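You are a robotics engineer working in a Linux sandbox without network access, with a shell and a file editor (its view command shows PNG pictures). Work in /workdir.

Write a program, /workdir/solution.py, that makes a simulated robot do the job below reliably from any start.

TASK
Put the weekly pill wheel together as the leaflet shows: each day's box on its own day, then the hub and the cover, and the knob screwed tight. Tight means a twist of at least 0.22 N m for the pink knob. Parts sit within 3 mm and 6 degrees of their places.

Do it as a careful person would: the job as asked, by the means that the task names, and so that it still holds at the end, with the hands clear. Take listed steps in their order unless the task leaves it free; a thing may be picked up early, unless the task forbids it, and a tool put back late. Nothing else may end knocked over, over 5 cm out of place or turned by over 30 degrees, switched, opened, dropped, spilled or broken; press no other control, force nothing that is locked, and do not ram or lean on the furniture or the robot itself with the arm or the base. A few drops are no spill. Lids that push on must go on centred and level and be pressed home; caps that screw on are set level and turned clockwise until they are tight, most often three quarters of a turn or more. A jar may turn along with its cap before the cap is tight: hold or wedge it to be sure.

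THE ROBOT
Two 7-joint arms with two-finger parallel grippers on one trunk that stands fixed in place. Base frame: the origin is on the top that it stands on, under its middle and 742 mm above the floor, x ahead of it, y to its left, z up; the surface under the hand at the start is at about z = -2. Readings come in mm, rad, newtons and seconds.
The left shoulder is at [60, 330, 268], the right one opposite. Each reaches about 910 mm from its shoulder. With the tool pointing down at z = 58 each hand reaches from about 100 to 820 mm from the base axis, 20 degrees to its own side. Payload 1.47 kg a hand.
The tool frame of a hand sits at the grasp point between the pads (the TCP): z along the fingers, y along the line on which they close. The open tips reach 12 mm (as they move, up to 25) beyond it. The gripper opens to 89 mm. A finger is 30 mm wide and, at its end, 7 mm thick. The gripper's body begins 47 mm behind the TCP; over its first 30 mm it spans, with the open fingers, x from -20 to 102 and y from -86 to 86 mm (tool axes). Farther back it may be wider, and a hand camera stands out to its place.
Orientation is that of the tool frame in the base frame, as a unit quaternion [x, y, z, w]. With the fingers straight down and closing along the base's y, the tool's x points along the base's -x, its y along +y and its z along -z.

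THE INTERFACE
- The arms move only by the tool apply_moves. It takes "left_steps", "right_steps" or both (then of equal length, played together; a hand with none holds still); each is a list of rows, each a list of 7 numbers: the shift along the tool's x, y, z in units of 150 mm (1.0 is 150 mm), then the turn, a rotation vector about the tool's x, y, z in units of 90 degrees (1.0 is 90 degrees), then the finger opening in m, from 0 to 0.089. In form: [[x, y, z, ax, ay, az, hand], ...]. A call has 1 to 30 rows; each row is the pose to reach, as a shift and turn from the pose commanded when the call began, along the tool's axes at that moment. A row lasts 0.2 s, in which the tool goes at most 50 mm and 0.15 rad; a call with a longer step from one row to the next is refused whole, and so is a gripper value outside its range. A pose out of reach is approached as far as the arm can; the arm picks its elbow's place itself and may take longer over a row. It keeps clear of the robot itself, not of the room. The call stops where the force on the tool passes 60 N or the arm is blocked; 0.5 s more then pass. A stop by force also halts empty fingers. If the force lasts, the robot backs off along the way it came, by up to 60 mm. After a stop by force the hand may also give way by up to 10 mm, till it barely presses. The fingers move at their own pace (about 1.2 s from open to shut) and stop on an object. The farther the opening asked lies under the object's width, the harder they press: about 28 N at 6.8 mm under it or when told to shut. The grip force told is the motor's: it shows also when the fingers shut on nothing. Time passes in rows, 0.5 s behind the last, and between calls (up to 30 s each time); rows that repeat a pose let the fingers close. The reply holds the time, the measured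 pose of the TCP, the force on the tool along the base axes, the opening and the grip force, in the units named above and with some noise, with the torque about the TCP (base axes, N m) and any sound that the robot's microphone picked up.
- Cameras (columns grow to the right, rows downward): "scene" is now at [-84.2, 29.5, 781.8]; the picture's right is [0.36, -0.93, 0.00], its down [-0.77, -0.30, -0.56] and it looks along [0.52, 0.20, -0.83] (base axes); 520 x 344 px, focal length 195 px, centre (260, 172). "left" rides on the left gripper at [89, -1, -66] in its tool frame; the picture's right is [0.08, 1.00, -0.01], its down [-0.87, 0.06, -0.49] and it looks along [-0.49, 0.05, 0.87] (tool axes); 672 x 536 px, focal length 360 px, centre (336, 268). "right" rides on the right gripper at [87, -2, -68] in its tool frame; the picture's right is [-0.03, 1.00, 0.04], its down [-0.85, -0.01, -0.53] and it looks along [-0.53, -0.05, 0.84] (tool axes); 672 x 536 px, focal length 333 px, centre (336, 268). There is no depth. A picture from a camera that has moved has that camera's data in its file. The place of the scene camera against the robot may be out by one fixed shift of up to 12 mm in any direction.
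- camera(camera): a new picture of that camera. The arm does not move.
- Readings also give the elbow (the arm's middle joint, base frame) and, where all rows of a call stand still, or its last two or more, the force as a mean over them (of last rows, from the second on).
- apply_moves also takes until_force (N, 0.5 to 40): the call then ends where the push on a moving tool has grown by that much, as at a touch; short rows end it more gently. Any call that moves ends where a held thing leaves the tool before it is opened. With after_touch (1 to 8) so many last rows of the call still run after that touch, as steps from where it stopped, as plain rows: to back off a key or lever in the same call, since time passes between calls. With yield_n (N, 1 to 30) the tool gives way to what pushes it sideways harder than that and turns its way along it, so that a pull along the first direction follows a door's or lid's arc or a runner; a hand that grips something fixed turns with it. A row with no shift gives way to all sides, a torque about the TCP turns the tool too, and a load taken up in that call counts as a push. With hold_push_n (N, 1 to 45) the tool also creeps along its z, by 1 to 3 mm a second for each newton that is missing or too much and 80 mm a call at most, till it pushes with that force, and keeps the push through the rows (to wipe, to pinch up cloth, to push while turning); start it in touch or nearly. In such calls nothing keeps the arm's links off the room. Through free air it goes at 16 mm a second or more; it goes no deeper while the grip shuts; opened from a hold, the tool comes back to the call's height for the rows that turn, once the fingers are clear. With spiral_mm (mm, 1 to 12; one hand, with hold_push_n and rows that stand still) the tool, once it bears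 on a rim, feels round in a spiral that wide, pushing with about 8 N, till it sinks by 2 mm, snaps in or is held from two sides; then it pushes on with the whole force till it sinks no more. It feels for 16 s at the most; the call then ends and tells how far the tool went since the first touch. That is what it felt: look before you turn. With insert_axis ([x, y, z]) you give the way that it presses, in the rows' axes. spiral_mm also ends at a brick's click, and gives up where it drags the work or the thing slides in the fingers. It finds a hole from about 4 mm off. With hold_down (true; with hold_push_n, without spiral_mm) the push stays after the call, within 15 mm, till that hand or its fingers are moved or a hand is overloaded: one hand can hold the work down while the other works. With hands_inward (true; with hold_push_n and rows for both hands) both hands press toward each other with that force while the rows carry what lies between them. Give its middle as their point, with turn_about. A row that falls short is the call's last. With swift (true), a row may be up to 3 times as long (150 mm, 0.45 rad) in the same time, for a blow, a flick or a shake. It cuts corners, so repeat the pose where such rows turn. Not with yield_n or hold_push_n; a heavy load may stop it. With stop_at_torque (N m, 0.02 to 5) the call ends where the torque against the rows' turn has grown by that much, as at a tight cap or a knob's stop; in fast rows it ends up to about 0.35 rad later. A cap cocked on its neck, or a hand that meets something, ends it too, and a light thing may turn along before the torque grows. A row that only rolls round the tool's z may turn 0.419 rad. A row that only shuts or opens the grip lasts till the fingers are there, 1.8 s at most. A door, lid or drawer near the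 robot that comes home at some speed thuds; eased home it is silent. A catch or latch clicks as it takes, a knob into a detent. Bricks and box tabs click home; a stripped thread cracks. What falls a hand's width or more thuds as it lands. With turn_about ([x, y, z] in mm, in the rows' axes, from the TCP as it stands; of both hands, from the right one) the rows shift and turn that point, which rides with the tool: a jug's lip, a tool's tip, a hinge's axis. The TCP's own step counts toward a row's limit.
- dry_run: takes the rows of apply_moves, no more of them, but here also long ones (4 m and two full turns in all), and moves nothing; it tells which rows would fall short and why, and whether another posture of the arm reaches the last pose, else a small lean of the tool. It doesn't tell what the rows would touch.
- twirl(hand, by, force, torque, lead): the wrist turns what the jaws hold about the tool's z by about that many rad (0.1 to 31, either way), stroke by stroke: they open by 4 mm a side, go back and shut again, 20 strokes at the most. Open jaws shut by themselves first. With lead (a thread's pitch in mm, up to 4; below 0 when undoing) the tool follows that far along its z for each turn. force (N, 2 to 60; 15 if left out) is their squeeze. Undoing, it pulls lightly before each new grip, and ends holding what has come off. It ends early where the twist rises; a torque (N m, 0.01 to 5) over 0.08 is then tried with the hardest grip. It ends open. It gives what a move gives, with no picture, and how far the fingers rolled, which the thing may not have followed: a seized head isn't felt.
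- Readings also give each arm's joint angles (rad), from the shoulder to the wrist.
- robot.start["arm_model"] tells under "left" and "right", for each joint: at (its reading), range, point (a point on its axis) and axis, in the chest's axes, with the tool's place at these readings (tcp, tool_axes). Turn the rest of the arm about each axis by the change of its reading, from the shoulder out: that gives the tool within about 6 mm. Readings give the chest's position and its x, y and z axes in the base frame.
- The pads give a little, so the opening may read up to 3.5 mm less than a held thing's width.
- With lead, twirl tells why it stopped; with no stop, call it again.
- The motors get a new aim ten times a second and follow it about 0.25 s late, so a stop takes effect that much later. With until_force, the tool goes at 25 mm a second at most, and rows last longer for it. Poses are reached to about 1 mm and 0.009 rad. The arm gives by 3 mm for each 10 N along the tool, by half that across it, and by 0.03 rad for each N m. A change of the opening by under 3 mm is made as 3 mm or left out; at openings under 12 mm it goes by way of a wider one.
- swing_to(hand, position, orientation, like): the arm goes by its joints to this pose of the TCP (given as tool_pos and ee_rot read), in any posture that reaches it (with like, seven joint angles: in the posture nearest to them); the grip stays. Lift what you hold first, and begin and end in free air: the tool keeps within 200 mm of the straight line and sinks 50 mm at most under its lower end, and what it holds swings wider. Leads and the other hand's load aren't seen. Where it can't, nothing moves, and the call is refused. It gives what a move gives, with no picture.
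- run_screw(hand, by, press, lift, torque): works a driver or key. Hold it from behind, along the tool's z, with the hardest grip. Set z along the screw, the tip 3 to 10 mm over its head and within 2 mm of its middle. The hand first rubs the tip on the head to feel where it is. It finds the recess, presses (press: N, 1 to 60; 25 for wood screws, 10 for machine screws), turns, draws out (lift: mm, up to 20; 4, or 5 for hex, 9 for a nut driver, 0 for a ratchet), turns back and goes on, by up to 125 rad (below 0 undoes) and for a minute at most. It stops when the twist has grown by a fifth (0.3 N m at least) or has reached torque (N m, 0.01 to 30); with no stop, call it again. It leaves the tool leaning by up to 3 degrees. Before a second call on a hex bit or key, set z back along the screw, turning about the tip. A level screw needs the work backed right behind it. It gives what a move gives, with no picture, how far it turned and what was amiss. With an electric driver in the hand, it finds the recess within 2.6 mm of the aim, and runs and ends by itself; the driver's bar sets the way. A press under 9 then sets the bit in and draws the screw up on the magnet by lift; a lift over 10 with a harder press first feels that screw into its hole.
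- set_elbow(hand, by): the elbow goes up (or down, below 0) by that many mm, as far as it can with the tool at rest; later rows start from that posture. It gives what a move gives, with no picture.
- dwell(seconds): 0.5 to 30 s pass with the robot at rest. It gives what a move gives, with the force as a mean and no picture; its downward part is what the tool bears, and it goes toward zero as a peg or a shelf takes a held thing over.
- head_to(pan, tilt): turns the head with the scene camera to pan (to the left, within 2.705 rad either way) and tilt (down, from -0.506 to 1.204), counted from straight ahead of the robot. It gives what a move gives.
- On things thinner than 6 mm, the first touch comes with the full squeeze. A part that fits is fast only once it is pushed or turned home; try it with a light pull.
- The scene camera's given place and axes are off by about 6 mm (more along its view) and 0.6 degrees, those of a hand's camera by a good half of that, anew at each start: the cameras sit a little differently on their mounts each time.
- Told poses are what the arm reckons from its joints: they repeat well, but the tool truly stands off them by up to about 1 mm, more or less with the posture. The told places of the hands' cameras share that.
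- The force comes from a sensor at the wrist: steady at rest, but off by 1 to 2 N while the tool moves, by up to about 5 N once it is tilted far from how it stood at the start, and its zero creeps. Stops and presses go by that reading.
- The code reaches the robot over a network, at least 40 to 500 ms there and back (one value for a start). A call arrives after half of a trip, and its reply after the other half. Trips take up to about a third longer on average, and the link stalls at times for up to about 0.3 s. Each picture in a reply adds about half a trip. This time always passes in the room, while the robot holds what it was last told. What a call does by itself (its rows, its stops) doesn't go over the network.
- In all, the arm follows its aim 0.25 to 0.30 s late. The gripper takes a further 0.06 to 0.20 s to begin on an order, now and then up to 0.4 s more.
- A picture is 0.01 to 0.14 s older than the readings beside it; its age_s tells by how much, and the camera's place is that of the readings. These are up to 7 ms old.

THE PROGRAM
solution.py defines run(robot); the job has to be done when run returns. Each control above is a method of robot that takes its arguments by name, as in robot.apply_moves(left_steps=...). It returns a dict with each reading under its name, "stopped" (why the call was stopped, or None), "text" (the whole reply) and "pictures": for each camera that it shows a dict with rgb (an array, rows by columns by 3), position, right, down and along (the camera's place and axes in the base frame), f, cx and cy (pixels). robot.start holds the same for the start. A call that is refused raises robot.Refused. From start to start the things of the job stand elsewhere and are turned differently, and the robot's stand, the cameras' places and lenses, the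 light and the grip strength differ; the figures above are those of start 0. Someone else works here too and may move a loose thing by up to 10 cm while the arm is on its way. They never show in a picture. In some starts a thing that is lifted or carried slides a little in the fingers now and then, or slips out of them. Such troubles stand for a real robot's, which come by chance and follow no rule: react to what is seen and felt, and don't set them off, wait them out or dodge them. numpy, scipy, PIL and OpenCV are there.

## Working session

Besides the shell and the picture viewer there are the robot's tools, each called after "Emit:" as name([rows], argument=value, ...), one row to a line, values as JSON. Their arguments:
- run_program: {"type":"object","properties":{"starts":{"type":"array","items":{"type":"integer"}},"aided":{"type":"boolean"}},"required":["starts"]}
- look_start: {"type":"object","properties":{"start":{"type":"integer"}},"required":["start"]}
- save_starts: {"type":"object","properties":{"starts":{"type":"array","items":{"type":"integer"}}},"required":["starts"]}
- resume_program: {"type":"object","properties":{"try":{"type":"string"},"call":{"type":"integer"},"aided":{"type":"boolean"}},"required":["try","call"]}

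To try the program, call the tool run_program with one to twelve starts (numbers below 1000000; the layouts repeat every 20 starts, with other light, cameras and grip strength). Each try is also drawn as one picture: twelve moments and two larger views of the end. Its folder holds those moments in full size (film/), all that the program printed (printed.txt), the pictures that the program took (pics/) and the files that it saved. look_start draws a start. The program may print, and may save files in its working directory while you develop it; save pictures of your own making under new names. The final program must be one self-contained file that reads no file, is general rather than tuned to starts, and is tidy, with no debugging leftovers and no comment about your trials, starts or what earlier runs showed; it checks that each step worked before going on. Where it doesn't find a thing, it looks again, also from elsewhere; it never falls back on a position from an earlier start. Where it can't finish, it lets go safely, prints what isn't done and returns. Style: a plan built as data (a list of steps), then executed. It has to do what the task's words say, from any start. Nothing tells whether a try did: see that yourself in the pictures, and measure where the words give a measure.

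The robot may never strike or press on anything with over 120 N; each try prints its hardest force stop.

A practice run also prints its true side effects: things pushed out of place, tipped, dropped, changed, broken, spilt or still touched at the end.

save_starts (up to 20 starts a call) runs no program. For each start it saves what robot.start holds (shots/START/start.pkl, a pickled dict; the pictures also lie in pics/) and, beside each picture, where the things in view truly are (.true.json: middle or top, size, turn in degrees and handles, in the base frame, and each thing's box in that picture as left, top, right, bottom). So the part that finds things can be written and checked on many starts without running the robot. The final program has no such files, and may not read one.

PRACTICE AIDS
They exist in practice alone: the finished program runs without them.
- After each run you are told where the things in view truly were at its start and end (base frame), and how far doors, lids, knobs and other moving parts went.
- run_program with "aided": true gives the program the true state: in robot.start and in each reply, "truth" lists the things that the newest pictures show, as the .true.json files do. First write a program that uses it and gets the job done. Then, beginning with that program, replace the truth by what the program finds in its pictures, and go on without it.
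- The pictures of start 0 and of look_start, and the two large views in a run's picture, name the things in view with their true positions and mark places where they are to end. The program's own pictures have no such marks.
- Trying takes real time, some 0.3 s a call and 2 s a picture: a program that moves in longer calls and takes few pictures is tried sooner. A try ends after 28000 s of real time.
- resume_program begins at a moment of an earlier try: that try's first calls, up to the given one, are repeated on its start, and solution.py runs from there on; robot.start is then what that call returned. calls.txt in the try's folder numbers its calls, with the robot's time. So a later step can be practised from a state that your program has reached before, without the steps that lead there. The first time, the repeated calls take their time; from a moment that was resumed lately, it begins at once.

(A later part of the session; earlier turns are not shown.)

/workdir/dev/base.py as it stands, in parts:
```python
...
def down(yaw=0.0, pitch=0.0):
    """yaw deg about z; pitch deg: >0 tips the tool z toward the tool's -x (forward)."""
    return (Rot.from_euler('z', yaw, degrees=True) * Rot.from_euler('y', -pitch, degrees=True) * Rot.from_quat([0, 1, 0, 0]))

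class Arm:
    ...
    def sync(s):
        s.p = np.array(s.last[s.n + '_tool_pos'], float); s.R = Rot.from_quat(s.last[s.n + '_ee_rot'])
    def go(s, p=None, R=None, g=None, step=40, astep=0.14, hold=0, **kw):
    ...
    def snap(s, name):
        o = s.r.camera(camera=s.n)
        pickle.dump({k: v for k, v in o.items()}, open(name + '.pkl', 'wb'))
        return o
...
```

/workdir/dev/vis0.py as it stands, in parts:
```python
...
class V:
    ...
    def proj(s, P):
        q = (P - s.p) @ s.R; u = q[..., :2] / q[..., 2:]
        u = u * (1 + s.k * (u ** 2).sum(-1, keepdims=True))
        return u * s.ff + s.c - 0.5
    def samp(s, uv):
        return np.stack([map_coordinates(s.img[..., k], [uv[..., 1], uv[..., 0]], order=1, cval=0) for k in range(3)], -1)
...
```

View /tmp/a.png

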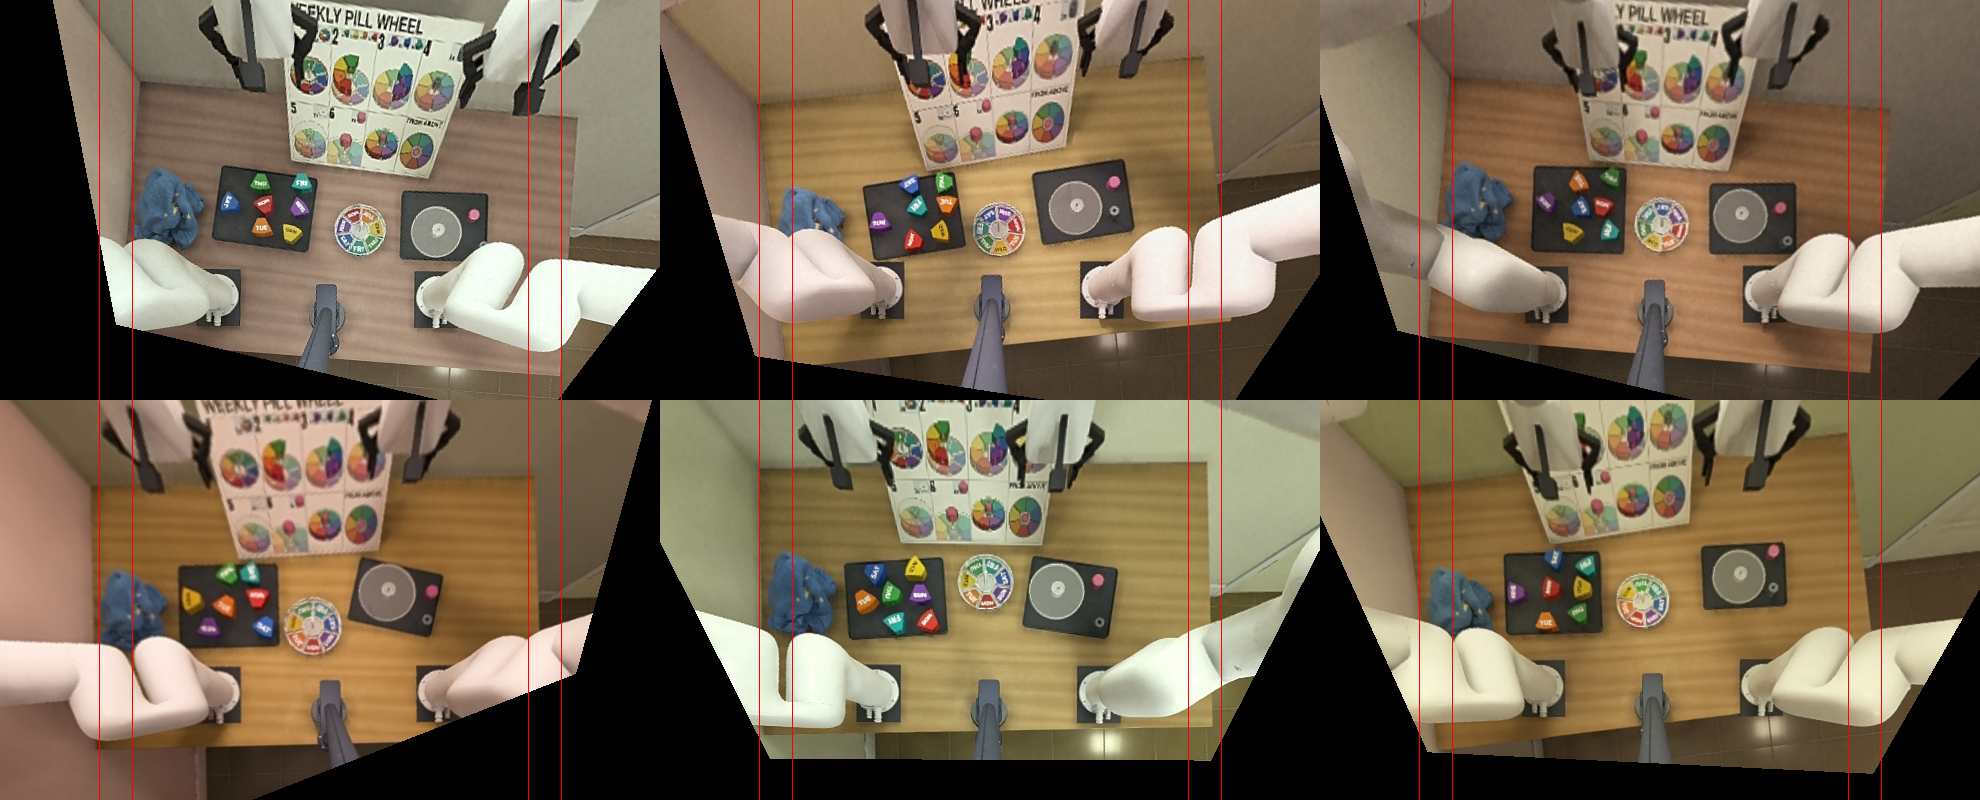

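```bash
cd /workdir && cat dev/base.py > solution.py; cat >> solution.py <<'E'
def run(robot):
    L, R = Arm(robot, 'left'), Arm(robot, 'right')
    np.set_printoptions(suppress=True, precision=2)
    def say(A, tag):
        o = A.last; n = A.n
        print(tag, o['t'], 'err', (np.array(o[n + '_tool_pos']) - A.p).round(1), 'q', np.round(o[n + '_joint angles'], 1), 'elb', np.round(o[n + '_elbow']), o['stopped'])
    for A in (L, R):
        A.last = robot.set_elbow(hand=A.n, by=200); say(A, 'elbow')
    L.go([390, 230, 330], down(170)); say(L, 'survey'); L.snap('sl')
    R.go([390, -170, 330], down(-170)); say(R, 'survey'); R.snap('sr')
    L.go([420, 400, 450]); say(L, 'park')
    R.go([300, 0, 150]); say(R, 'mid')
    R.go([195, 330, 70], down(-170), g=56); say(R, 'far')
    R.go([195, 330, 70], down(-90)); say(R, 'far')
    R.go([300, 0, 150]); say(R, 'mid')
    R.go([300, 0, 150], down(-180)); say(R, 'mid')
    def test(d, n, rep, **kw):
        out = []
        for i in range(rep):
            a = R.last
            rows = [[*(np.array(d) * (k + 1) / n / 150).tolist(), 0, 0, 0, .056] for k in range(n)]
            b = R.last = robot.apply_moves(right_steps=rows, **kw)
            Ra = Rot.from_quat(a['right_ee_rot'])
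            e = Ra.inv().apply(np.array(b['right_tool_pos']) - a['right_tool_pos']) - d
            out.append(f"{e.round(1)}{np.degrees((Ra.inv() * Rot.from_quat(b['right_ee_rot'])).magnitude()):.1f}")
        print(d, n, kw, *out)
    test([0, 0, 0], 1, 3); test([.3, 0, 0], 1, 4); test([-.3, 0, 0], 3, 4); test([1, 0, 0], 1, 4); test([0, -3, 0], 1, 4); test([0, 0, 10], 1, 4); test([0, 0, -10], 8, 4)
    test([0, 0, 10], 8, 4, until_force=5); test([0, 0, -30], 2, 4); test([0, 0, 3], 3, 4, until_force=5)
E
python3 - <<'E'
import sys;sys.path.insert(0,'dev')
from vis0 import *
import json,glob
ims=[]
for s in list(range(24))+[40,41,1003,55512]:
    d=pickle.load(open(f'shots/{s}/start.pkl','rb'))
    lf=[x for x in json.load(open(f'shots/{s}/pics/000_scene.true.json'))['things'] if 'leaflet' in x['name']][0]
    a=np.radians(lf['yaw']+90);n=np.array([np.cos(a),np.sin(a),0]);t=np.array([n[1],-n[0],0])
    X,Y=np.meshgrid(np.arange(-215,215,1.6),np.arange(290,0,-1.6));sl=np.radians(20)
    P=np.r_[lf['centre'][:2],lf['foot_top_z'][0]]-96*n+X[...,None]*t+Y[...,None]*(np.sin(sl)*n+[0,0,np.cos(sl)])
    out=None
    for c in('scene','left','right'):
        pickle.dump({'pictures':{c:d['pictures'][c]}},open('/tmp/s.pkl','wb'));v=V('/tmp/s.pkl');im=v.samp(v.proj(P))
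        out=im if out is None else np.where((cv2.blur(im.max(-1),(5,5))>70)[...,None],im,out)
    ims.append(out.astype(np.uint8))
cv2.imwrite('/tmp/a.png',np.vstack([np.hstack(ims[i:i+7]) for i in range(0,28,7)])[...,::-1])
E
```

```text
(no output)
```

Emit:
run_program(starts=[13], aided=true)

```text
start 13: the program ran to its end; ended at 73 s after 51 calls; force stops 0; side effects: none; picture: runs/006_start13/film.png
truly, at the start (base frame, mm): pill wheel dish middle [261.0, -96.0, 24.0], turned 112.0 degrees; red day box middle [325.0, 186.0, 11.0], turned 113.0 degrees; orange day box middle [263.0, 195.0, 11.0], turned -86.0 degrees; yellow day box middle [242.0, 109.0, 11.0], turned 70.0 degrees; green day box middle [393.0, 199.0, 11.0], turned -94.0 degrees; teal day box middle [396.0, 78.0, 11.0], turned -89.0 degrees; blue day box middle [330.0, 288.0, 11.0], turned 159.0 degrees; purple day box middle [316.0, 87.0, 11.0], turned 39.0 degrees; gray hub middle [210.0, -459.0, 12.0], turned -15.0 degrees; clear cover middle [259.0, -327.0, 9.0], turned 165.0 degrees; pink knob middle [307.0, -434.0, 9.0], turned -167.0 degrees; cover tray middle [277.0, -351.0, 0.0], turned -92.0 degrees; day box tray middle [324.0, 191.0, -1.0], turned -97.0 degrees; pill wheel leaflet middle [544.0, -106.0, 127.0], turned -97.0 degrees
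truly, at the end (base frame, mm): pill wheel dish middle [261.0, -96.0, 24.0], turned 112.0 degrees; red day box middle [325.0, 186.0, 11.0], turned 113.0 degrees; orange day box middle [263.0, 195.0, 11.0], turned -86.0 degrees; yellow day box middle [242.0, 109.0, 11.0], turned 70.0 degrees; green day box middle [393.0, 199.0, 11.0], turned -94.0 degrees; teal day box middle [396.0, 78.0, 11.0], turned -89.0 degrees; blue day box middle [330.0, 288.0, 11.0], turned 159.0 degrees; purple day box middle [316.0, 87.0, 11.0], turned 39.0 degrees; clear cover middle [259.0, -327.0, 9.0], turned 165.0 degrees; pink knob middle [307.0, -434.0, 9.0], turned -167.0 degrees; day box tray middle [324.0, 191.0, -1.0], turned -97.0 degrees; pill wheel leaflet middle [544.0, -106.0, 127.0], turned -97.0 degrees; cover tray middle [277.0, -351.0, 0.0], turned -92.0 degrees; blue pajama top middle [301.0, 474.0, 24.0], its own corners (two of the hem, then the upper outer ends) [[326.0, 482.0, 6.0], [304.0, 492.0, -4.0], [245.0, 564.0, -5.0], [323.0, 372.0, 10.0]], the middle of its top edge [249.0, 457.0, -4.0], 22% lying open
elbow 0.9 err [0.  0.2 0. ] q [ 0.9 -0.3 -0.2  2.  -0.1  1.4 -2.5] elb [ 48. 360. 564.] None
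elbow 2.3 err [ 0.1  0.1 -0.5] q [ 0.4 -0.6 -0.2  2.3 -0.1  1.5 -2.9] elb [ -59. -384.  535.] None
survey 7.3 err [-0.7 -0.6 -0.7] q [ 0.3 -0.5  0.   2.2  0.   1.4  0.1] elb [-20. 350. 554.] None
survey 12.4 err [0.1 0.6 1. ] q [-0.2 -0.5  0.5  2.1  0.2  1.4  0.1] elb [ -20. -285.  551.] None
park 14.3 err [0.4 0.6 1.1] q [ 0.1 -0.3 -0.3  1.7 -0.1  1.7 -0.3] elb [ 23. 349. 563.] None
mid 17.1 err [ 0.  -0.9  0.1] q [-0.2 -0.2  1.1  2.4  0.3  0.9  0.6] elb [  28. -277.  559.] None
far 20.3 err [1.6 1.2 0.4] q [ 1.   1.   0.7  1.1 -0.6  1.2  1.5] elb [187. -89. 387.] None
far 23.3 err [-0.2  0.  -0.6] q [ 0.9  1.1  0.8  1.1 -0.8  1.2  0.6] elb [199. -91. 378.] None
mid 24.1 err [-104.9  327.9  -79.3] q [ 0.9  1.1  0.8  1.2 -0.8  1.2  0.6] elb [200. -93. 380.] None
mid 26.6 err [-1.1 -0.5 -0.5] q [-0.2 -0.3  1.2  2.4  0.3  0.9  0.7] elb [  17. -270.  556.] None
[0, 0, 0] 1 {} [ 0.  -0.1 -0.2]0.2 [0. 0. 0.]0.0 [0. 0. 0.]0.0
[0.3, 0, 0] 1 {} [-0.3  0.   0. ]0.0 [0.6 0.2 0.2]0.0 [-0.3  0.1 -0.1]0.0 [-0.3  0.   0. ]0.0
[-0.3, 0, 0] 3 {} [0.3 0.  0.1]0.0 [0.3 0.  0. ]0.0 [0.3 0.  0. ]0.0 [-0.7 -0.4 -0.3]0.0
[1, 0, 0] 1 {} [ 0.5 -0.2  0.4]0.0 [-0.  -0.2 -0.2]0.0 [0.1 0.1 0. ]0.0 [0.1 0.5 0. ]0.0
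[0, -3, 0] 1 {} [-0.4 -0.9  0.3]0.0 [0.4 0.8 0. ]0.0 [-0.2 -0.6 -0.1]0.1 [ 0.4  0.7 -1. ]0.1
[0, 0, 10] 1 {} [-0.  -0.4  0.5]0.1 [-0.6  0.4  0.8]0.0 [ 0.2 -0.2 -1. ]0.1 [ 0.4 -0.1  0.4]0.0
[0, 0, -10] 8 {} [0.1 0.2 0.3]0.1 [-0.3  0.1 -0.1]0.0 [-0.  -0.   0.1]0.1 [ 0.1 -0.5  0. ]0.0
[0, 0, 10] 8 {'until_force': 5} [-0.1  0.8 -0.6]0.0 [-0.3 -0.4  0.4]0.0 [ 0.2 -0.3 -0.6]0.0 [-0.1 -0.1  0.7]0.0
[0, 0, -30] 2 {} [ 0.6  0.1 -0.3]0.1 [-0.3  0.3 -0.4]0.0 [ 0.1 -0.6  0. ]0.0 [0.2 0.  0. ]0.0
[0, 0, 3] 3 {'until_force': 5} [-0.   0.   0.7]0.1 [ 0.2 -0.2  0.5]0.1 [-0.3  0.  -1. ]0.0 [ 0.3 -0.5  0.3]0.1
```

```bash
cd /workdir && cat $(ls -d runs/* | tail -1)/printed.txt | head -5 | cut -c1-250
```

```text
elbow 0.9 err [0.  0.2 0. ] q [ 0.9 -0.3 -0.2  2.  -0.1  1.4 -2.5] elb [ 48. 360. 564.] None
elbow 2.3 err [ 0.1  0.1 -0.5] q [ 0.4 -0.6 -0.2  2.3 -0.1  1.5 -2.9] elb [ -59. -384.  535.] None
survey 7.3 err [-0.7 -0.6 -0.7] q [ 0.3 -0.5  0.   2.2  0.   1.4  0.1] elb [-20. 350. 554.] None
survey 12.4 err [0.1 0.6 1. ] q [-0.2 -0.5  0.5  2.1  0.2  1.4  0.1] elb [ -20. -285.  551.] None
park 14.3 err [0.4 0.6 1.1] q [ 0.1 -0.3 -0.3  1.7 -0.1  1.7 -0.3] elb [ 23. 349. 563.] None
```

View /tmp/a.png

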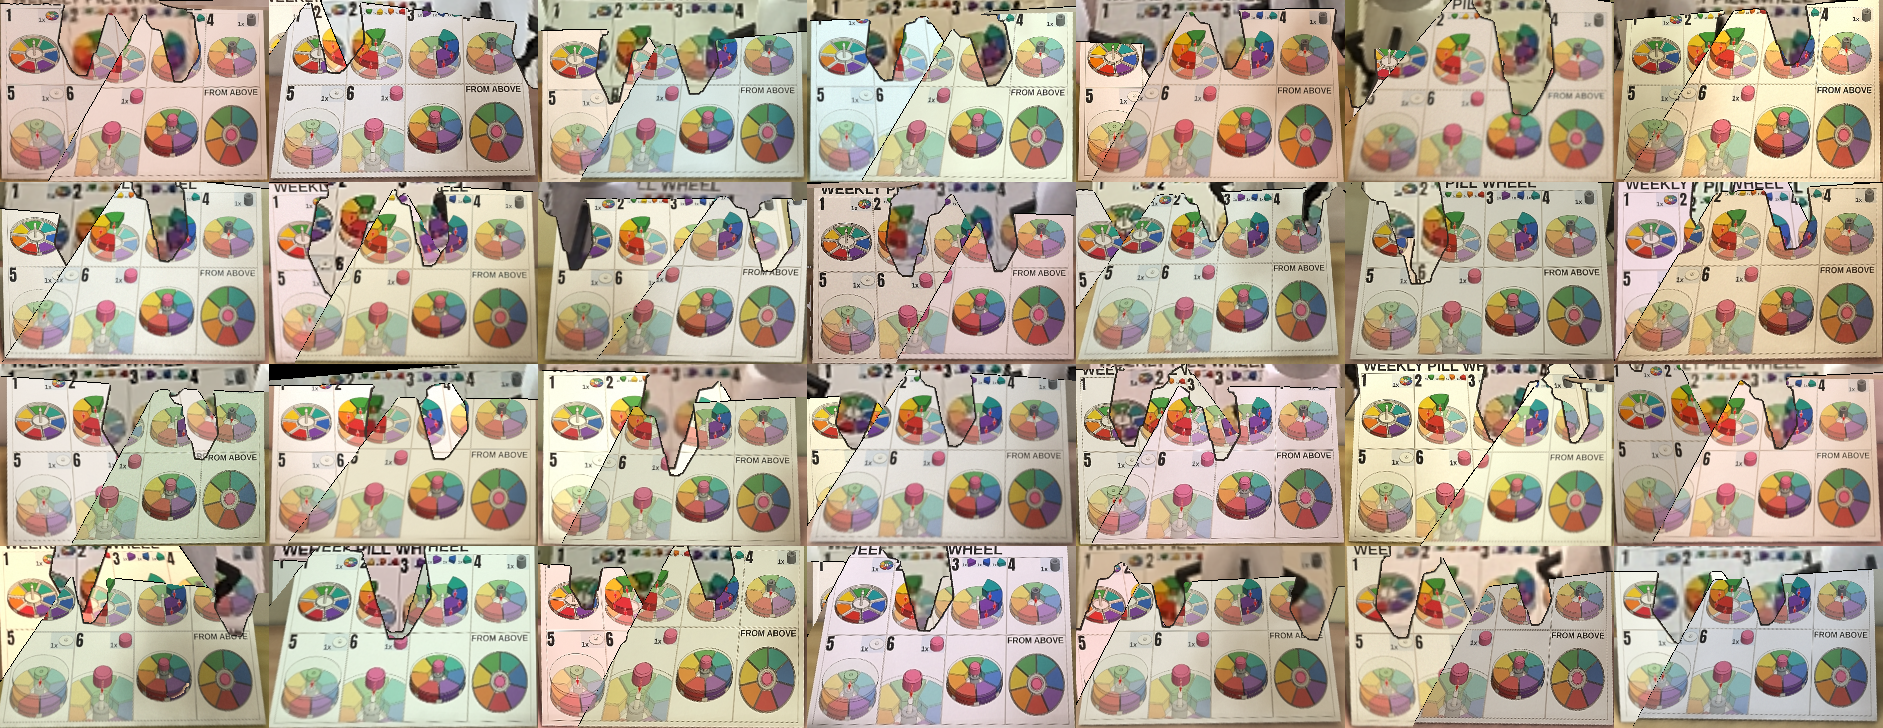

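```bash
cd /workdir && sed -n 8,13p runs/006_start13/calls.txt; cat dev/base.py > solution.py; cat >> solution.py <<'E'
STD = {'stopped', 'text', 't', 'truth', 'pictures', 'arm_model', 'chest position', 'chest axes', 'head pan, tilt'}
def extra(o): print(o['t'], o['right_tool_pos'], o['stopped'], {k: v for k, v in o.items() if k not in STD and not k.startswith(('left_', 'right_'))})
def run(robot):
    R = Arm(robot, 'right'); extra(robot.start)
    extra(R.go([300, 0, 150]))
    extra(R.go([300, 0, 150]))
E
```

```text
8 17.1 s apply_moves
9 20.3 s apply_moves
10 23.3 s apply_moves
11 24.1 s apply_moves
12 26.6 s apply_moves
13 27.3 s apply_moves
```

Emit:
resume_program(try="006_start13", call=10)

```text
start 13: the program ran to its end; ended at 25 s after 2 calls; force stops 0; side effects: none; picture: runs/007_start13/film.png
truly, at the start (base frame, mm): pill wheel dish middle [261.0, -96.0, 24.0], turned 112.0 degrees; red day box middle [325.0, 186.0, 11.0], turned 113.0 degrees; orange day box middle [263.0, 195.0, 11.0], turned -86.0 degrees; yellow day box middle [242.0, 109.0, 11.0], turned 70.0 degrees; green day box middle [393.0, 199.0, 11.0], turned -94.0 degrees; teal day box middle [396.0, 78.0, 11.0], turned -89.0 degrees; blue day box middle [330.0, 288.0, 11.0], turned 159.0 degrees; purple day box middle [316.0, 87.0, 11.0], turned 39.0 degrees; gray hub middle [210.0, -459.0, 12.0], turned -15.0 degrees; clear cover middle [259.0, -327.0, 9.0], turned 165.0 degrees; pink knob middle [307.0, -434.0, 9.0], turned -167.0 degrees; cover tray middle [277.0, -351.0, 0.0], turned -92.0 degrees; day box tray middle [324.0, 191.0, -1.0], turned -97.0 degrees; pill wheel leaflet middle [544.0, -106.0, 127.0], turned -97.0 degrees
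truly, at the end (base frame, mm): pill wheel dish middle [261.0, -96.0, 24.0], turned 112.0 degrees; red day box middle [325.0, 186.0, 11.0], turned 113.0 degrees; orange day box middle [263.0, 195.0, 11.0], turned -86.0 degrees; yellow day box middle [242.0, 109.0, 11.0], turned 70.0 degrees; green day box middle [393.0, 199.0, 11.0], turned -94.0 degrees; teal day box middle [396.0, 78.0, 11.0], turned -89.0 degrees; blue day box middle [330.0, 288.0, 11.0], turned 159.0 degrees; purple day box middle [316.0, 87.0, 11.0], turned 39.0 degrees; clear cover middle [259.0, -327.0, 9.0], turned 165.0 degrees; blue pajama top middle [301.0, 474.0, 24.0], its own corners (two of the hem, then the upper outer ends) [[326.0, 482.0, 6.0], [304.0, 492.0, -4.0], [245.0, 564.0, -5.0], [323.0, 372.0, 10.0]], the middle of its top edge [249.0, 457.0, -4.0], 22% lying open; day box tray middle [324.0, 191.0, -1.0], turned -97.0 degrees
23.3 [194.6, 330.1, 69.6] None {'right hand out of reach, approached as far as the arm can': "row 8 (row 8: the arm would meet the robot's body; short by 0.0 mm and 0.122 rad)", "right joints allow a turn about the tool's z of": [2.094, 0.0]}
24.1 [195.5, 325.8, 70.5] None {'right hand out of reach, approached as far as the arm can': "row 1 (row 1: the arm would meet the robot's body; short by 34.0 mm and 0.0 rad)", "right joints allow a turn about the tool's z of": [2.269, 0.0]}
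24.9 [195.8, 325.8, 70.3] None {'right hand out of reach, approached as far as the arm can': "row 1 (row 1: the arm would meet the robot's body; short by 39.0 mm and 0.0 rad)", "right joints allow a turn about the tool's z of": [2.269, 0.0]}
```

```bash
cd /workdir && cat dev/base.py > solution.py; cat >> solution.py <<'E'
import re
def run(robot):
    L, R = Arm(robot, 'left'), Arm(robot, 'right')
    for A in (L, R): A.last = robot.set_elbow(hand=A.n, by=200)
    def scan(A, base, tag, g=56, z=40, lean=0):
        A.sync()
        for b in (-35, 0, 35):
            out = []
            u = np.array([np.cos(np.radians(b)), np.sin(np.radians(b)), 0])
            for cam in (-120, -90, -60, -30, 0, 30, 60, 90, 120):
                ds = [300, 260, 230] + list(range(215, 115, -5)); rows = []
                Rt = Rot.from_rotvec(np.cross([0, 0, 1], u) * np.radians(lean)) * down(180 + b + cam)
                for d in ds:
                    p = np.r_[base, z] + u * d
                    rows.append([float(v) for v in [*(A.R.inv().apply(p - A.p) / 150), *((A.R.inv() * Rt).as_rotvec() / (np.pi / 2)), g / 1000]])
                t = robot.dry_run(**{A.n + '_steps': rows})['text']
                m = re.search(r'rows? (\d+)', t)
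                out.append(f"{cam}:{ds[int(m.group(1)) - 1] if m else '-'}{'b' if 'body' in t else 'j' if 'joint' in t else 'o' if 'other' in t else '?' if m else ''}")
            print(tag, b, *out)
    L.go([420, 380, 450], down(170)); R.go([320, 100, 120], down(-175))
    scan(R, [60, 330], 'R at L'); scan(R, [60, 330], 'R at L z90', z=90); scan(R, [60, 330], 'R at L lean6', lean=6)
    R.go([420, -380, 450]); L.go([320, -100, 120])
    scan(L, [60, -330], 'L at R', g=40)
    L.go([350, 300, 120]); scan(L, [60, 330], 'L at L')
E
```

```text
(no output)
```

Emit:
run_program(starts=[7])

```text
start 7: the program ran to its end; ended at 85 s after 142 calls; force stops 0; side effects: none; picture: runs/008_start7/film.png
truly, at the start (base frame, mm): pill wheel dish middle [399.0, 81.0, 21.0], turned 106.0 degrees; red day box middle [261.0, 394.0, 8.0], turned -166.0 degrees; orange day box middle [373.0, 315.0, 8.0], turned -88.0 degrees; yellow day box middle [199.0, 317.0, 8.0], turned -103.0 degrees; green day box middle [291.0, 312.0, 8.0], turned 169.0 degrees; teal day box middle [219.0, 245.0, 8.0], turned 27.0 degrees; blue day box middle [300.0, 230.0, 8.0], turned 96.0 degrees; purple day box middle [359.0, 244.0, 8.0], turned -64.0 degrees; gray hub middle [311.0, -342.0, 9.0], turned 117.0 degrees; clear cover middle [341.0, -200.0, 6.0], turned -43.0 degrees; pink knob middle [423.0, -292.0, 5.0], turned -143.0 degrees; day box tray middle [287.0, 321.0, -4.0], turned -80.0 degrees; pill wheel leaflet middle [602.0, 89.0, 123.0], turned -82.0 degrees; cover tray middle [350.0, -228.0, -4.0], turned -81.0 degrees; blue pajama top middle [259.0, 600.0, 20.0], its own corners (two of the hem, then the upper outer ends) [[282.0, 612.0, 2.0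], [259.0, 618.0, -8.0], [187.0, 678.0, -9.0], [300.0, 505.0, 6.0]], the middle of its top edge [211.0, 574.0, -8.0], 22% lying open
truly, at the end (base frame, mm): pill wheel dish middle [399.0, 81.0, 21.0], turned 106.0 degrees; red day box middle [261.0, 394.0, 8.0], turned -166.0 degrees; orange day box middle [373.0, 315.0, 8.0], turned -88.0 degrees; yellow day box middle [199.0, 317.0, 8.0], turned -103.0 degrees; green day box middle [291.0, 312.0, 8.0], turned 169.0 degrees; teal day box middle [219.0, 245.0, 8.0], turned 27.0 degrees; blue day box middle [300.0, 230.0, 8.0], turned 96.0 degrees; purple day box middle [359.0, 244.0, 8.0], turned -64.0 degrees; gray hub middle [311.0, -342.0, 9.0], turned 117.0 degrees; clear cover middle [341.0, -200.0, 6.0], turned -43.0 degrees; pink knob middle [423.0, -292.0, 5.0], turned -143.0 degrees; day box tray middle [287.0, 321.0, -4.0], turned -80.0 degrees; pill wheel leaflet middle [602.0, 89.0, 123.0], turned -82.0 degrees; blue pajama top middle [259.0, 600.0, 20.0], its own corners (two of the hem, then the upper outer ends) [[282.0, 612.0, 2.0], [259.0, 618.0, -8.0], [187.0, 678.0, -9.0], [300.0, 505.0, 6.0]], the middle of its top edge [211.0, 574.0, -8.0], 22% lying open
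R at L -35 -120:300b -90:155b -60:135b -30:120b 0:120b 30:- 60:140b 90:155b 120:135b
R at L 0 -120:175b -90:155b -60:140b -30:125b 0:125b 30:120b 60:140b 90:155b 120:140b
R at L 35 -120:300? -90:300? -60:300? -30:300? 0:300? 30:300? 60:300? 90:300? 120:300?
R at L z90 -35 -120:300b -90:150b -60:125b -30:120o 0:120o 30:- 60:135b 90:150b 120:125o
R at L z90 0 -120:300j -90:300? -60:300? -30:120o 0:120o 30:300? 60:135b 90:155b 120:130b
R at L z90 35 -120:300? -90:300? -60:300? -30:300? 0:300? 30:300? 60:300? 90:300? 120:300?
R at L lean6 -35 -120:260b -90:145b -60:125b -30:- 0:- 30:- 60:135b 90:145b 120:125b
R at L lean6 0 -120:300j -90:300? -60:300? -30:300o 0:300o 30:300o 60:300? 90:300? 120:300?
R at L lean6 35 -120:300? -90:300? -60:300? -30:300? 0:300? 30:300? 60:300? 90:300? 120:300?
L at R -35 -120:300? -90:300? -60:300? -30:300? 0:300? 30:300? 60:300? 90:300? 120:300?
L at R 0 -120:140b -90:155b -60:140b -30:120b 0:120b 30:120b 60:140b 90:155b 120:170b
L at R 35 -120:135b -90:150b -60:140b -30:- 0:120b 30:120b 60:135b 90:150b 120:300b
L at L -35 -120:165j -90:165j -60:165j -30:165j 0:165j 30:165j 60:165j 90:175b 120:165j
L at L 0 -120:165j -90:165j -60:165j -30:165j 0:175b 30:175b 60:175b 90:175b 120:175b
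L at L 35 -120:165j -90:165j -60:165j -30:165j 0:165j 30:165j 60:165j 90:165j 120:165j
```

```bash
cd /workdir && cat > dev/motion.py <<'E'
import numpy as np
from scipy.spatial.transform import Rotation

SHOULDER = {"left": np.array([60.0, 330.0]), "right": np.array([60.0, -330.0])}
UP = np.array([0.0, 0.0, 1.0])


def shift(x=0.0, y=0.0, z=0.0):
    pose = np.eye(4)
    pose[:3, 3] = x, y, z
    return pose


def turn(x=0.0, y=0.0, z=0.0):
    pose = np.eye(4)
    pose[:3, :3] = Rotation.from_rotvec([x, y, z]).as_matrix()
    return pose


def rotvec(pose):
    return Rotation.from_matrix(pose[:3, :3]).as_rotvec()


def wrap(angle):
    return (angle + np.pi) % (2 * np.pi) - np.pi


def bearing(vector):
    return np.arctan2(vector[1], vector[0])


inv = np.linalg.inv
norm = np.linalg.norm
DOWN = turn(x=np.pi)


def lean_and_heading(pose):
    """Split a turn into a lean of its z axis (rotation vector) and a heading about it."""
    axis = np.cross(UP, pose[:3, 2])
    lean = axis / max(norm(axis), 1e-9) * np.arccos(np.clip(pose[2, 2], -1, 1))
    return lean, bearing((turn(*-lean) @ pose)[:3, 0])


def hand_pose(x, y, z, heading):
    """Fingers straight down, the hand's camera standing out toward heading."""
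    return shift(x, y, z) @ turn(z=heading) @ DOWN


def tip_reach(gap):
    """How far the finger tips stand beyond the TCP; they swing on 55 mm links."""
    return np.sqrt(55.0 ** 2 - (gap / 2 - 9.0) ** 2) - 30.0


class Arm:
    def __init__(self, link, side):
        self.link, self.side = link, side
        self.aim = self.pose
        self.asked_gap = min(self.read("finger_gap"), 89.0)

    def read(self, name):
        return self.link.reply[f"{self.side}_{name}"]

    @property
    def pose(self):
        return shift(*self.read("tool_pos")) @ turn(*Rotation.from_quat(self.read("ee_rot")).as_rotvec())

    def outward(self, pose):
        return bearing(pose[:2, 3] - SHOULDER[self.side])

    def wrist_roll(self, pose):
        return wrap(lean_and_heading(pose @ DOWN)[1] - self.outward(pose))

    def play(self, poses, gap=None, **options):
        if gap is not None:
            self.asked_gap = float(np.clip(gap, 0, 89))
        steps = [inv(self.aim) @ pose for pose in poses]
        rows = [np.r_[s[:3, 3] / 150, rotvec(s) / (np.pi / 2), self.asked_gap / 1000].tolist() for s in steps]
        reply = self.link.call("apply_moves", **{f"{self.side}_steps": rows}, **options)
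        miss = inv(poses[-1]) @ self.pose
        arrived = not reply["stopped"] and norm(miss[:3, 3]) < 3 and norm(rotvec(miss)) < 0.03
        self.aim = poses[-1] @ shift(*0.25 * miss[:3, 3]) @ turn(*0.25 * rotvec(miss)) if arrived else self.pose
        return arrived

    def move(self, *goals, step=40.0, gap=None, **options):
        path, start = [], self.aim
        for goal in goals:
            (lean0, _), (lean1, _) = lean_and_heading(start @ DOWN), lean_and_heading(goal @ DOWN)
            a = np.r_[start[:3, 3], lean0, self.outward(start) + self.wrist_roll(start)]
            b = np.r_[goal[:3, 3], lean1, self.outward(goal) + self.wrist_roll(goal)]
            count = int(max(norm((b - a)[:3]) / step, (norm((b - a)[3:6]) + abs(b[6] - a[6])) / 0.14)) + 1
            path += [shift(*q[:3]) @ turn(*q[3:6]) @ turn(z=q[6]) @ DOWN for q in np.linspace(a, b, count + 1)[1:]]
            start = goal
        return all(self.play(path[i:i + 21], gap, **options) for i in range(0, len(path), 21))

    def set_gap(self, gap):
        self.play([self.aim], gap)
E
cat > dev/aid1.py <<'E'
import json
DAYS = ["red", "orange", "yellow", "green", "teal", "blue", "purple"]
STD = {'stopped', 'text', 't', 'truth', 'pictures', 'arm_model', 'chest position', 'chest axes', 'head pan, tilt'}
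class Link:
    def __init__(s, robot): s.robot, s.reply, s.n, s.T, s.log = robot, robot.start, 0, {}, {}; s.note()
    def note(s):
        for x in s.reply.get('truth', []): s.T[x['name']] = x
    def call(s, name, tag=None, **kw):
        s.reply = o = getattr(s.robot, name)(**kw); s.n += 1; s.note()
        ex = {k: v for k, v in o.items() if k not in STD and not k.startswith(('left_', 'right_')) and 'allow a turn' not in k}
        if ex or o['stopped']: print('   #', s.n, name, (o['stopped'] or '')[:100], ex or '')
        if name == 'camera':
            s.log[s.n] = dict(tag=tag, **{k: v for k, v in o.items() if k not in ('pictures', 'text')}); json.dump(s.log, open('shots.json', 'w'))
        return o
    def pose(s, name):
        x = s.T[name]; return shift(*x['centre'][:2], x['foot_top_z'][0]) @ turn(z=np.radians(x['yaw'] - 90))
def say(A, tag):
    print(A.link.n, tag, A.read('tool_pos'), 'F', A.read('wrist_force'), 'T', A.read('torque'), 'gap', A.read('finger_gap'), A.read('gripper_force'), 'elb', np.round(A.read('elbow')))
E
cat dev/motion.py dev/aid1.py > solution.py; cat >> solution.py <<'E'
def run(robot):
    K = Link(robot); L, R = Arm(K, 'left'), Arm(K, 'right')
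    def snap(A, tag): K.call('camera', camera=A.side, tag=tag)
    s = K.T['pill wheel dish']['size'][0] / 156
    for A, y in ((L, 230), (R, -170)):
        A.move(shift(z=max(0, 330 - A.aim[2, 3])) @ A.aim)
        K.call('set_elbow', hand=A.side, by=200)
    for A, y in ((R, -220), (L, 230)):
        A.move(hand_pose(390, y, 330, 0)); snap(A, 'survey')
    def dish(): return K.pose('pill wheel dish')
    def calib(A):
        d = dish(); o = A.outward(d)
        for r, z in ((-2.1, 105), (0, 150), (2.1, 105)):
            A.move(shift(*d[:3, 3]) @ turn(z=o + r) @ shift(-20, 0, z) @ DOWN, gap=89); snap(A, 'calib')
    def transfer(A, name, w, h, depth, off, target, hover, opening, release=True):
        G = [shift(0, off, h - depth + tip_reach(w)) @ turn(z=a) @ DOWN for a in (np.pi / 2, -np.pi / 2)]
        def part():
            p = K.pose(name)
            return p if 'box' in name else shift(*p[:3, 3]) @ turn(z=A.outward(p) - np.pi / 2)
        def goal():
            p = dish() @ target
            return p if 'box' in name else shift(*p[:3, 3]) @ turn(z=A.outward(p) - np.pi / 2)
        g = min(G, key=lambda g: max(abs(A.wrist_roll(part() @ g)), abs(A.wrist_roll(goal() @ g))))
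        for i in range(3):
            p = part(); A.move(shift(z=55) @ p @ g, gap=89); snap(A, 'pre ' + name)
            if norm(p - part()) < 3: break
        A.move(shift(z=depth + 5) @ p @ g, gap=w + 8); A.set_gap(w + 8)
        A.move(p @ g, step=5, until_force=4); A.set_gap(w - 8); say(A, 'grip ' + name)
        over = shift(z=hover) @ goal() @ g
        high = dish()[2, 3] + 60 * s + 8 + g[2, 3]
        A.move(shift(z=high - A.aim[2, 3]) @ A.aim, shift(z=high - over[2, 3]) @ over, step=30); say(A, 'carried')
        A.move(over); snap(A, 'held ' + name); print('   held', K.T[name]['centre'], K.T[name]['yaw'], K.T[name]['tilt'], (A.pose @ inv(g))[:3, 3].round(1))
        A.move(shift(z=-3) @ goal() @ g, step=3, until_force=3); say(A, 'down'); print('   above seat', round(A.pose[2, 3] - (goal() @ g)[2, 3], 1))
        if not release: return
        A.set_gap(w + opening); say(A, 'open')
        A.move(shift(z=dish()[2, 3] + 105 - A.aim[2, 3]) @ A.aim, step=20); A.set_gap(89); snap(A, 'placed ' + name)
        print('   placed', (inv(dish() @ target) @ K.pose(name))[:3, 3].round(1), K.T[name]['tilt'], 'dish', K.T['pill wheel dish']['centre'], K.T['pill wheel dish']['yaw'])
    R.move(hand_pose(380, -380, 300, 0))
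    calib(L)
    for k in (3, 2, 1, 0, 6, 5, 4):
        transfer(L, DAYS[k] + ' day box', 46.2 * s, 27 * s, 8 if k == 4 else 13, 0 if k in (3, 4) else 4.5, turn(z=-k * 2 * np.pi / 7) @ shift(50.6 * s, 0, 5 * s), 27 * s + 5, 4)
    L.move(hand_pose(350, 330, 250, 0))
    calib(R)
    transfer(R, 'gray hub', 26 * s, 28 * s, 9, 0, shift(z=5 * s), 55 * s + 5, 2)
    transfer(R, 'clear cover', 38 * s, 22 * s, 10 * s, 0, shift(z=27 * s), 33 * s + 3, 8)
    transfer(R, 'pink knob', 32 * s, 21 * s, 16 * s, 0, shift(z=49 * s), 11 * s + 5, 8, release=False)
    snap(R, 'knob on')
E
cp solution.py dev/aided_v1.py
```

```text
(no output)
```

Emit:
run_program(starts=[16], aided=true)

```text
start 16: the program crashed; ended at 50 s after 27 calls; force stops 0; side effects: pw thu is still touched; picture: runs/009_start16/film.png
truly, at the start (base frame, mm): pill wheel dish middle [303.0, 67.0, 20.0], turned -134.0 degrees; red day box middle [464.0, 233.0, 8.0], turned -147.0 degrees; orange day box middle [292.0, 219.0, 8.0], turned 87.0 degrees; yellow day box middle [360.0, 342.0, 8.0], turned 122.0 degrees; green day box middle [309.0, 308.0, 8.0], turned -106.0 degrees; teal day box middle [435.0, 350.0, 8.0], turned 84.0 degrees; blue day box middle [360.0, 237.0, 8.0], turned -177.0 degrees; purple day box middle [357.0, 410.0, 8.0], turned -105.0 degrees; gray hub middle [294.0, -309.0, 9.0], turned 124.0 degrees; clear cover middle [337.0, -180.0, 6.0], turned 4.0 degrees; pink knob middle [389.0, -323.0, 5.0], turned 134.0 degrees; pill wheel leaflet middle [623.0, 58.0, 124.0], turned -87.0 degrees; cover tray middle [341.0, -209.0, -3.0], turned -86.0 degrees; day box tray middle [370.0, 328.0, -3.0], turned -89.0 degrees
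truly, at the end (base frame, mm): pill wheel dish middle [303.0, 67.0, 20.0], turned -134.0 degrees; red day box middle [464.0, 233.0, 8.0], turned -147.0 degrees; orange day box middle [292.0, 219.0, 8.0], turned 87.0 degrees; yellow day box middle [360.0, 342.0, 8.0], turned 122.0 degrees; green day box middle [348.0, 52.0, 40.0], turned 72.0 degrees; teal day box middle [435.0, 350.0, 8.0], turned 84.0 degrees; blue day box middle [360.0, 237.0, 8.0], turned -177.0 degrees; purple day box middle [357.0, 410.0, 8.0], turned -105.0 degrees; gray hub middle [294.0, -309.0, 9.0], turned 124.0 degrees; clear cover middle [337.0, -180.0, 6.0], turned 4.0 degrees; pink knob middle [389.0, -323.0, 5.0], turned 134.0 degrees; pill wheel leaflet middle [623.0, 58.0, 124.0], turned -87.0 degrees; cover tray middle [341.0, -209.0, -3.0], turned -86.0 degrees; day box tray middle [370.0, 328.0, -3.0], turned -89.0 degrees
   # 2 set_elbow  {'left hand out of reach, approached as far as the arm can': 'row 1'}
   # 4 set_elbow  {'right hand out of reach, approached as far as the arm can': 'row 1'}
   # 7 camera  {'taken': ''}
   # 10 camera  {'taken': ''}
   # 13 camera  {'taken': ''}
   # 15 camera  {'taken': ''}
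   # 17 camera  {'taken': ''}
   # 19 camera  {'taken': ''}
23 grip green day box [309.2, 308.5, 30.6] F [-0.5, -0.3, 0.5] T [0.07, -0.08, 0.0] gap 42.8 27.4 elb [ 29. 311. 564.]
25 carried [347.2, 51.8, 91.9] F [-0.5, -0.3, -0.1] T [0.04, -0.06, -0.01] gap 42.8 27.8 elb [ 97. 294. 561.]
   # 27 camera  {'taken': ''}
Traceback (most recent call last):
  File "solution.py", line 155, in run
    transfer(L, DAYS[k] + ' day box', 46.2 * s, 27 * s, 8 if k == 4 else 13, 0 if k in (3, 4) else 4.5, turn(z=-k * 2 * np.pi / 7) @ shift(50.6 * s, 0, 5 * s), 27 * s + 5, 4)
    ~~~~~~~~^^^^^^^^^^^^^^^^^^^^^^^^^^^^^^^^^^^^^^^^^^^^^^^^^^^^^^^^^^^^^^^^^^^^^^^^^^^^^^^^^^^^^^^^^^^^^^^^^^^^^^^^^^^^^^^^^^^^^^^^^^^^^^^^^^^^^^^^^^^^^^^^^^^^^^^^^^^^^^^^^^
  File "solution.py", line 146, in transfer
    A.move(over); snap(A, 'held ' + name); print('   held', K.T[name]['centre'], K.T[name]['yaw'], K.T[name]['tilt'], (A.pose @ inv(g))[:3, 3].round(1))
                                                                                                                       ^^^^^^
  File "solution.py", line 65, in pose
    return shift(*self.read("tool_pos")) @ turn(*Rotation.from_quat(self.read("ee_rot")).as_rotvec())
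                  ~~~~~~~~~^^^^^^^^^^^^
  File "solution.py", line 61, in read
    return self.link.reply[f"{self.side}_{name}"]
           ~~~~~~~~~~~~~~~^^^^^^^^^^^^^^^^^^^^^^^
KeyError: 'left_tool_pos'
```

```bash
cd /workdir && cat $(ls -d runs/* | tail -1)/printed.txt | grep -v "force on the tool changed" | grep -v carried | head -42 | sed 's/, /,/g' | cut -c1-160
```

```text
   # 2 set_elbow  {'left hand out of reach,approached as far as the arm can': 'row 1'}
   # 4 set_elbow  {'right hand out of reach,approached as far as the arm can': 'row 1'}
   # 7 camera  {'taken': ''}
   # 10 camera  {'taken': ''}
   # 13 camera  {'taken': ''}
   # 15 camera  {'taken': ''}
   # 17 camera  {'taken': ''}
   # 19 camera  {'taken': ''}
23 grip green day box [309.2,308.5,30.6] F [-0.5,-0.3,0.5] T [0.07,-0.08,0.0] gap 42.8 27.4 elb [ 29. 311. 564.]
   # 27 camera  {'taken': ''}
Traceback (most recent call last):
  File "solution.py",line 155,in run
    transfer(L,DAYS[k] + ' day box',46.2 * s,27 * s,8 if k == 4 else 13,0 if k in (3,4) else 4.5,turn(z=-k * 2 * np.pi / 7) @ shift(50.6 * s,0,5 * s),27 * s + 5
    ~~~~~~~~^^^^^^^^^^^^^^^^^^^^^^^^^^^^^^^^^^^^^^^^^^^^^^^^^^^^^^^^^^^^^^^^^^^^^^^^^^^^^^^^^^^^^^^^^^^^^^^^^^^^^^^^^^^^^^^^^^^^^^^^^^^^^^^^^^^^^^^^^^^^^^^^^^^^
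  File "solution.py",line 146,in transfer
    A.move(over); snap(A,'held ' + name); print('   held',K.T[name]['centre'],K.T[name]['yaw'],K.T[name]['tilt'],(A.pose @ inv(g))[:3,3].round(1))
                                                                                                                       ^^^^^^
  File "solution.py",line 65,in pose
    return shift(*self.read("tool_pos")) @ turn(*Rotation.from_quat(self.read("ee_rot")).as_rotvec())
                  ~~~~~~~~~^^^^^^^^^^^^
  File "solution.py",line 61,in read
    return self.link.reply[f"{self.side}_{name}"]
           ~~~~~~~~~~~~~~~^^^^^^^^^^^^^^^^^^^^^^^
KeyError: 'left_tool_pos'
```

```bash
cd /workdir && sed -i "s/s.reply = o = getattr(s.robot, name)(\*\*kw); s.n += 1; s.note()/o = getattr(s.robot, name)(**kw); s.reply = {**s.reply, **o}; s.n += 1; s.note()/; s/STD = {'stopped',/STD = {'taken', 'stopped',/" dev/aid1.py solution.py dev/aided_v1.py
```

```text
(no output)
```

Emit:
run_program(starts=[16], aided=true)

```text
start 16: the program ran to its end; ended at 275 s after 165 calls; force stops 0; side effects: pw knob is still touched; picture: runs/010_start16/film.png
truly, at the start (base frame, mm): pill wheel dish middle [303.0, 67.0, 20.0], turned -134.0 degrees; red day box middle [464.0, 233.0, 8.0], turned -147.0 degrees; orange day box middle [292.0, 219.0, 8.0], turned 87.0 degrees; yellow day box middle [360.0, 342.0, 8.0], turned 122.0 degrees; green day box middle [309.0, 308.0, 8.0], turned -106.0 degrees; teal day box middle [435.0, 350.0, 8.0], turned 84.0 degrees; blue day box middle [360.0, 237.0, 8.0], turned -177.0 degrees; purple day box middle [357.0, 410.0, 8.0], turned -105.0 degrees; gray hub middle [294.0, -309.0, 9.0], turned 124.0 degrees; clear cover middle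 [337.0, -180.0, 6.0], turned 4.0 degrees; pink knob middle [389.0, -323.0, 5.0], turned 134.0 degrees; pill wheel leaflet middle [623.0, 58.0, 124.0], turned -87.0 degrees; cover tray middle [341.0, -209.0, -3.0], turned -86.0 degrees; day box tray middle [370.0, 328.0, -3.0], turned -89.0 degrees
truly, at the end (base frame, mm): pill wheel dish middle [304.0, 67.0, 20.0], turned -134.0 degrees; red day box middle [269.0, 100.0, 9.0], turned -133.0 degrees; orange day box middle [311.0, 115.0, 14.0], turned 174.0 degrees; yellow day box middle [345.0, 92.0, 9.0], turned 123.0 degrees; green day box middle [350.0, 52.0, 9.0], turned 72.0 degrees; teal day box middle [321.0, 23.0, 9.0], turned 21.0 degrees; blue day box middle [280.0, 27.0, 9.0], turned -31.0 degrees; purple day box middle [257.0, 61.0, 9.0], turned -82.0 degrees; gray hub middle [294.0, -305.0, 9.0], turned 124.0 degrees; clear cover middle [304.0, 67.0, 32.0], turned 35.0 degrees; pink knob middle [304.0, 67.0, 55.0], turned -169.0 degrees; day box tray middle [370.0, 328.0, -3.0], turned -89.0 degrees; cover tray middle [341.0, -205.0, -3.0], turned -86.0 degrees; pill wheel leaflet middle [623.0, 58.0, 124.0], turned -87.0 degrees; blue pajama top middle [324.0, 601.0, 21.0], its own corners (two of the hem, then the upper outer ends) [[348.0, 612.0, 4.0], [325.0, 620.0, -7.0], [258.0, 685.0, -7.0], [357.0, 503.0, 7.0]], the middle of its top edge [274.0, 580.0, -7.0], 22% lying open
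open [319.1, 23.1, 45.0] F [-0.6, -0.1, 0.2] T [0.02, -0.08, 0.0] gap 46.8 0.1 elb [133. 274. 551.]
   placed [ 0.1  0.7 -0.6] 0 dish [303.0, 67.0, 20.0] -134.0
   # 131 apply_moves  {'right hand out of reach, approached as far as the arm can': "row 2 (row 2: the arm would meet the robot's body; short by 8.0 mm and 0.0 rad)"}
132 grip gray hub [294.1, -309.2, 50.4] F [0.2, -0.3, -0.1] T [0.04, 0.03, -0.02] gap 16.4 0.0 elb [  17. -619.  213.]
133 carried [302.6, 67.6, 96.1] F [0.2, 0.1, -0.2] T [-0.01, 0.03, -0.02] gap 16.4 0.1 elb [ 352. -353.  321.]
   held [294.0, -309.0, 9.0] 124.0 0 [302.9  67.1  52.2]
136 down [303.0, 67.4, 34.7] F [0.1, -0.2, 0.1] T [0.03, 0.01, -0.01] gap 16.4 0.0 elb [ 355. -354.  299.]
   above seat -3.9
137 open [302.9, 67.4, 35.5] F [0.2, 0.2, 2.4] T [0.03, 0.02, -0.03] gap 25.6 0.1 elb [ 355. -354.  299.]
   placed [-254.7  276.7   -0.6] 0 dish [303.0, 67.0, 20.0] -134.0
146 grip clear cover [336.9, -179.6, 31.4] F [0.2, 0.0, 0.1] T [-0.01, 0.0, -0.01] gap 35.3 27.4 elb [ 212. -586.  277.]
147 carried [303.4, 67.0, 90.6] F [0.2, -0.3, -0.6] T [0.04, 0.03, -0.02] gap 35.3 27.9 elb [ 352. -356.  319.]
   held [304.0, 66.0, 61.0] 34.0 0 [303.2  67.2  50.9]
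   # 150 apply_moves stopped in row 13 (right hand): the force on the tool changed by as much as was asked; the commanded {'stopped in row 13 (right hand)': "the force on the tool changed by as much as was asked; the commanded pose now lies on the row's line, as far along as the tool got"}
150 down [303.2, 67.0, 56.9] F [0.0, -0.2, 0.8] T [0.07, 0.01, -0.01] gap 35.3 27.4 elb [ 354. -357.  306.]
   above seat 4.3
151 open [303.2, 67.1, 56.9] F [-0.1, -0.5, -0.4] T [0.08, -0.03, -0.02] gap 43.3 0.1 elb [ 354. -354.  307.]
   placed [ 0.  -0.  -4.1] 5 dish [304.0, 67.0, 20.0] -134.0
160 grip pink knob [389.4, -323.4, 27.1] F [-0.6, -1.3, 5.3] T [-0.05, -0.01, -0.02] gap 29.6 27.2 elb [  92. -626.  270.]
161 carried [303.1, 66.9, 85.5] F [0.4, -0.5, -0.3] T [0.09, 0.05, -0.02] gap 29.6 27.4 elb [ 352. -357.  321.]
   held [304.0, 67.0, 61.0] -169.0 0 [303.1  67.4  52.5]
   # 164 apply_moves stopped in row 5 (right hand): the force on the tool changed by as much as was asked; the commanded  {'stopped in row 5 (right hand)': "the force on the tool changed by as much as was asked; the commanded pose now lies on the row's line, as far along as the tool got"}
164 down [303.4, 67.1, 75.8] F [-0.1, -0.3, 0.2] T [0.02, -0.05, -0.03] gap 29.6 27.2 elb [ 352. -357.  319.]
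   above seat 8.9
```

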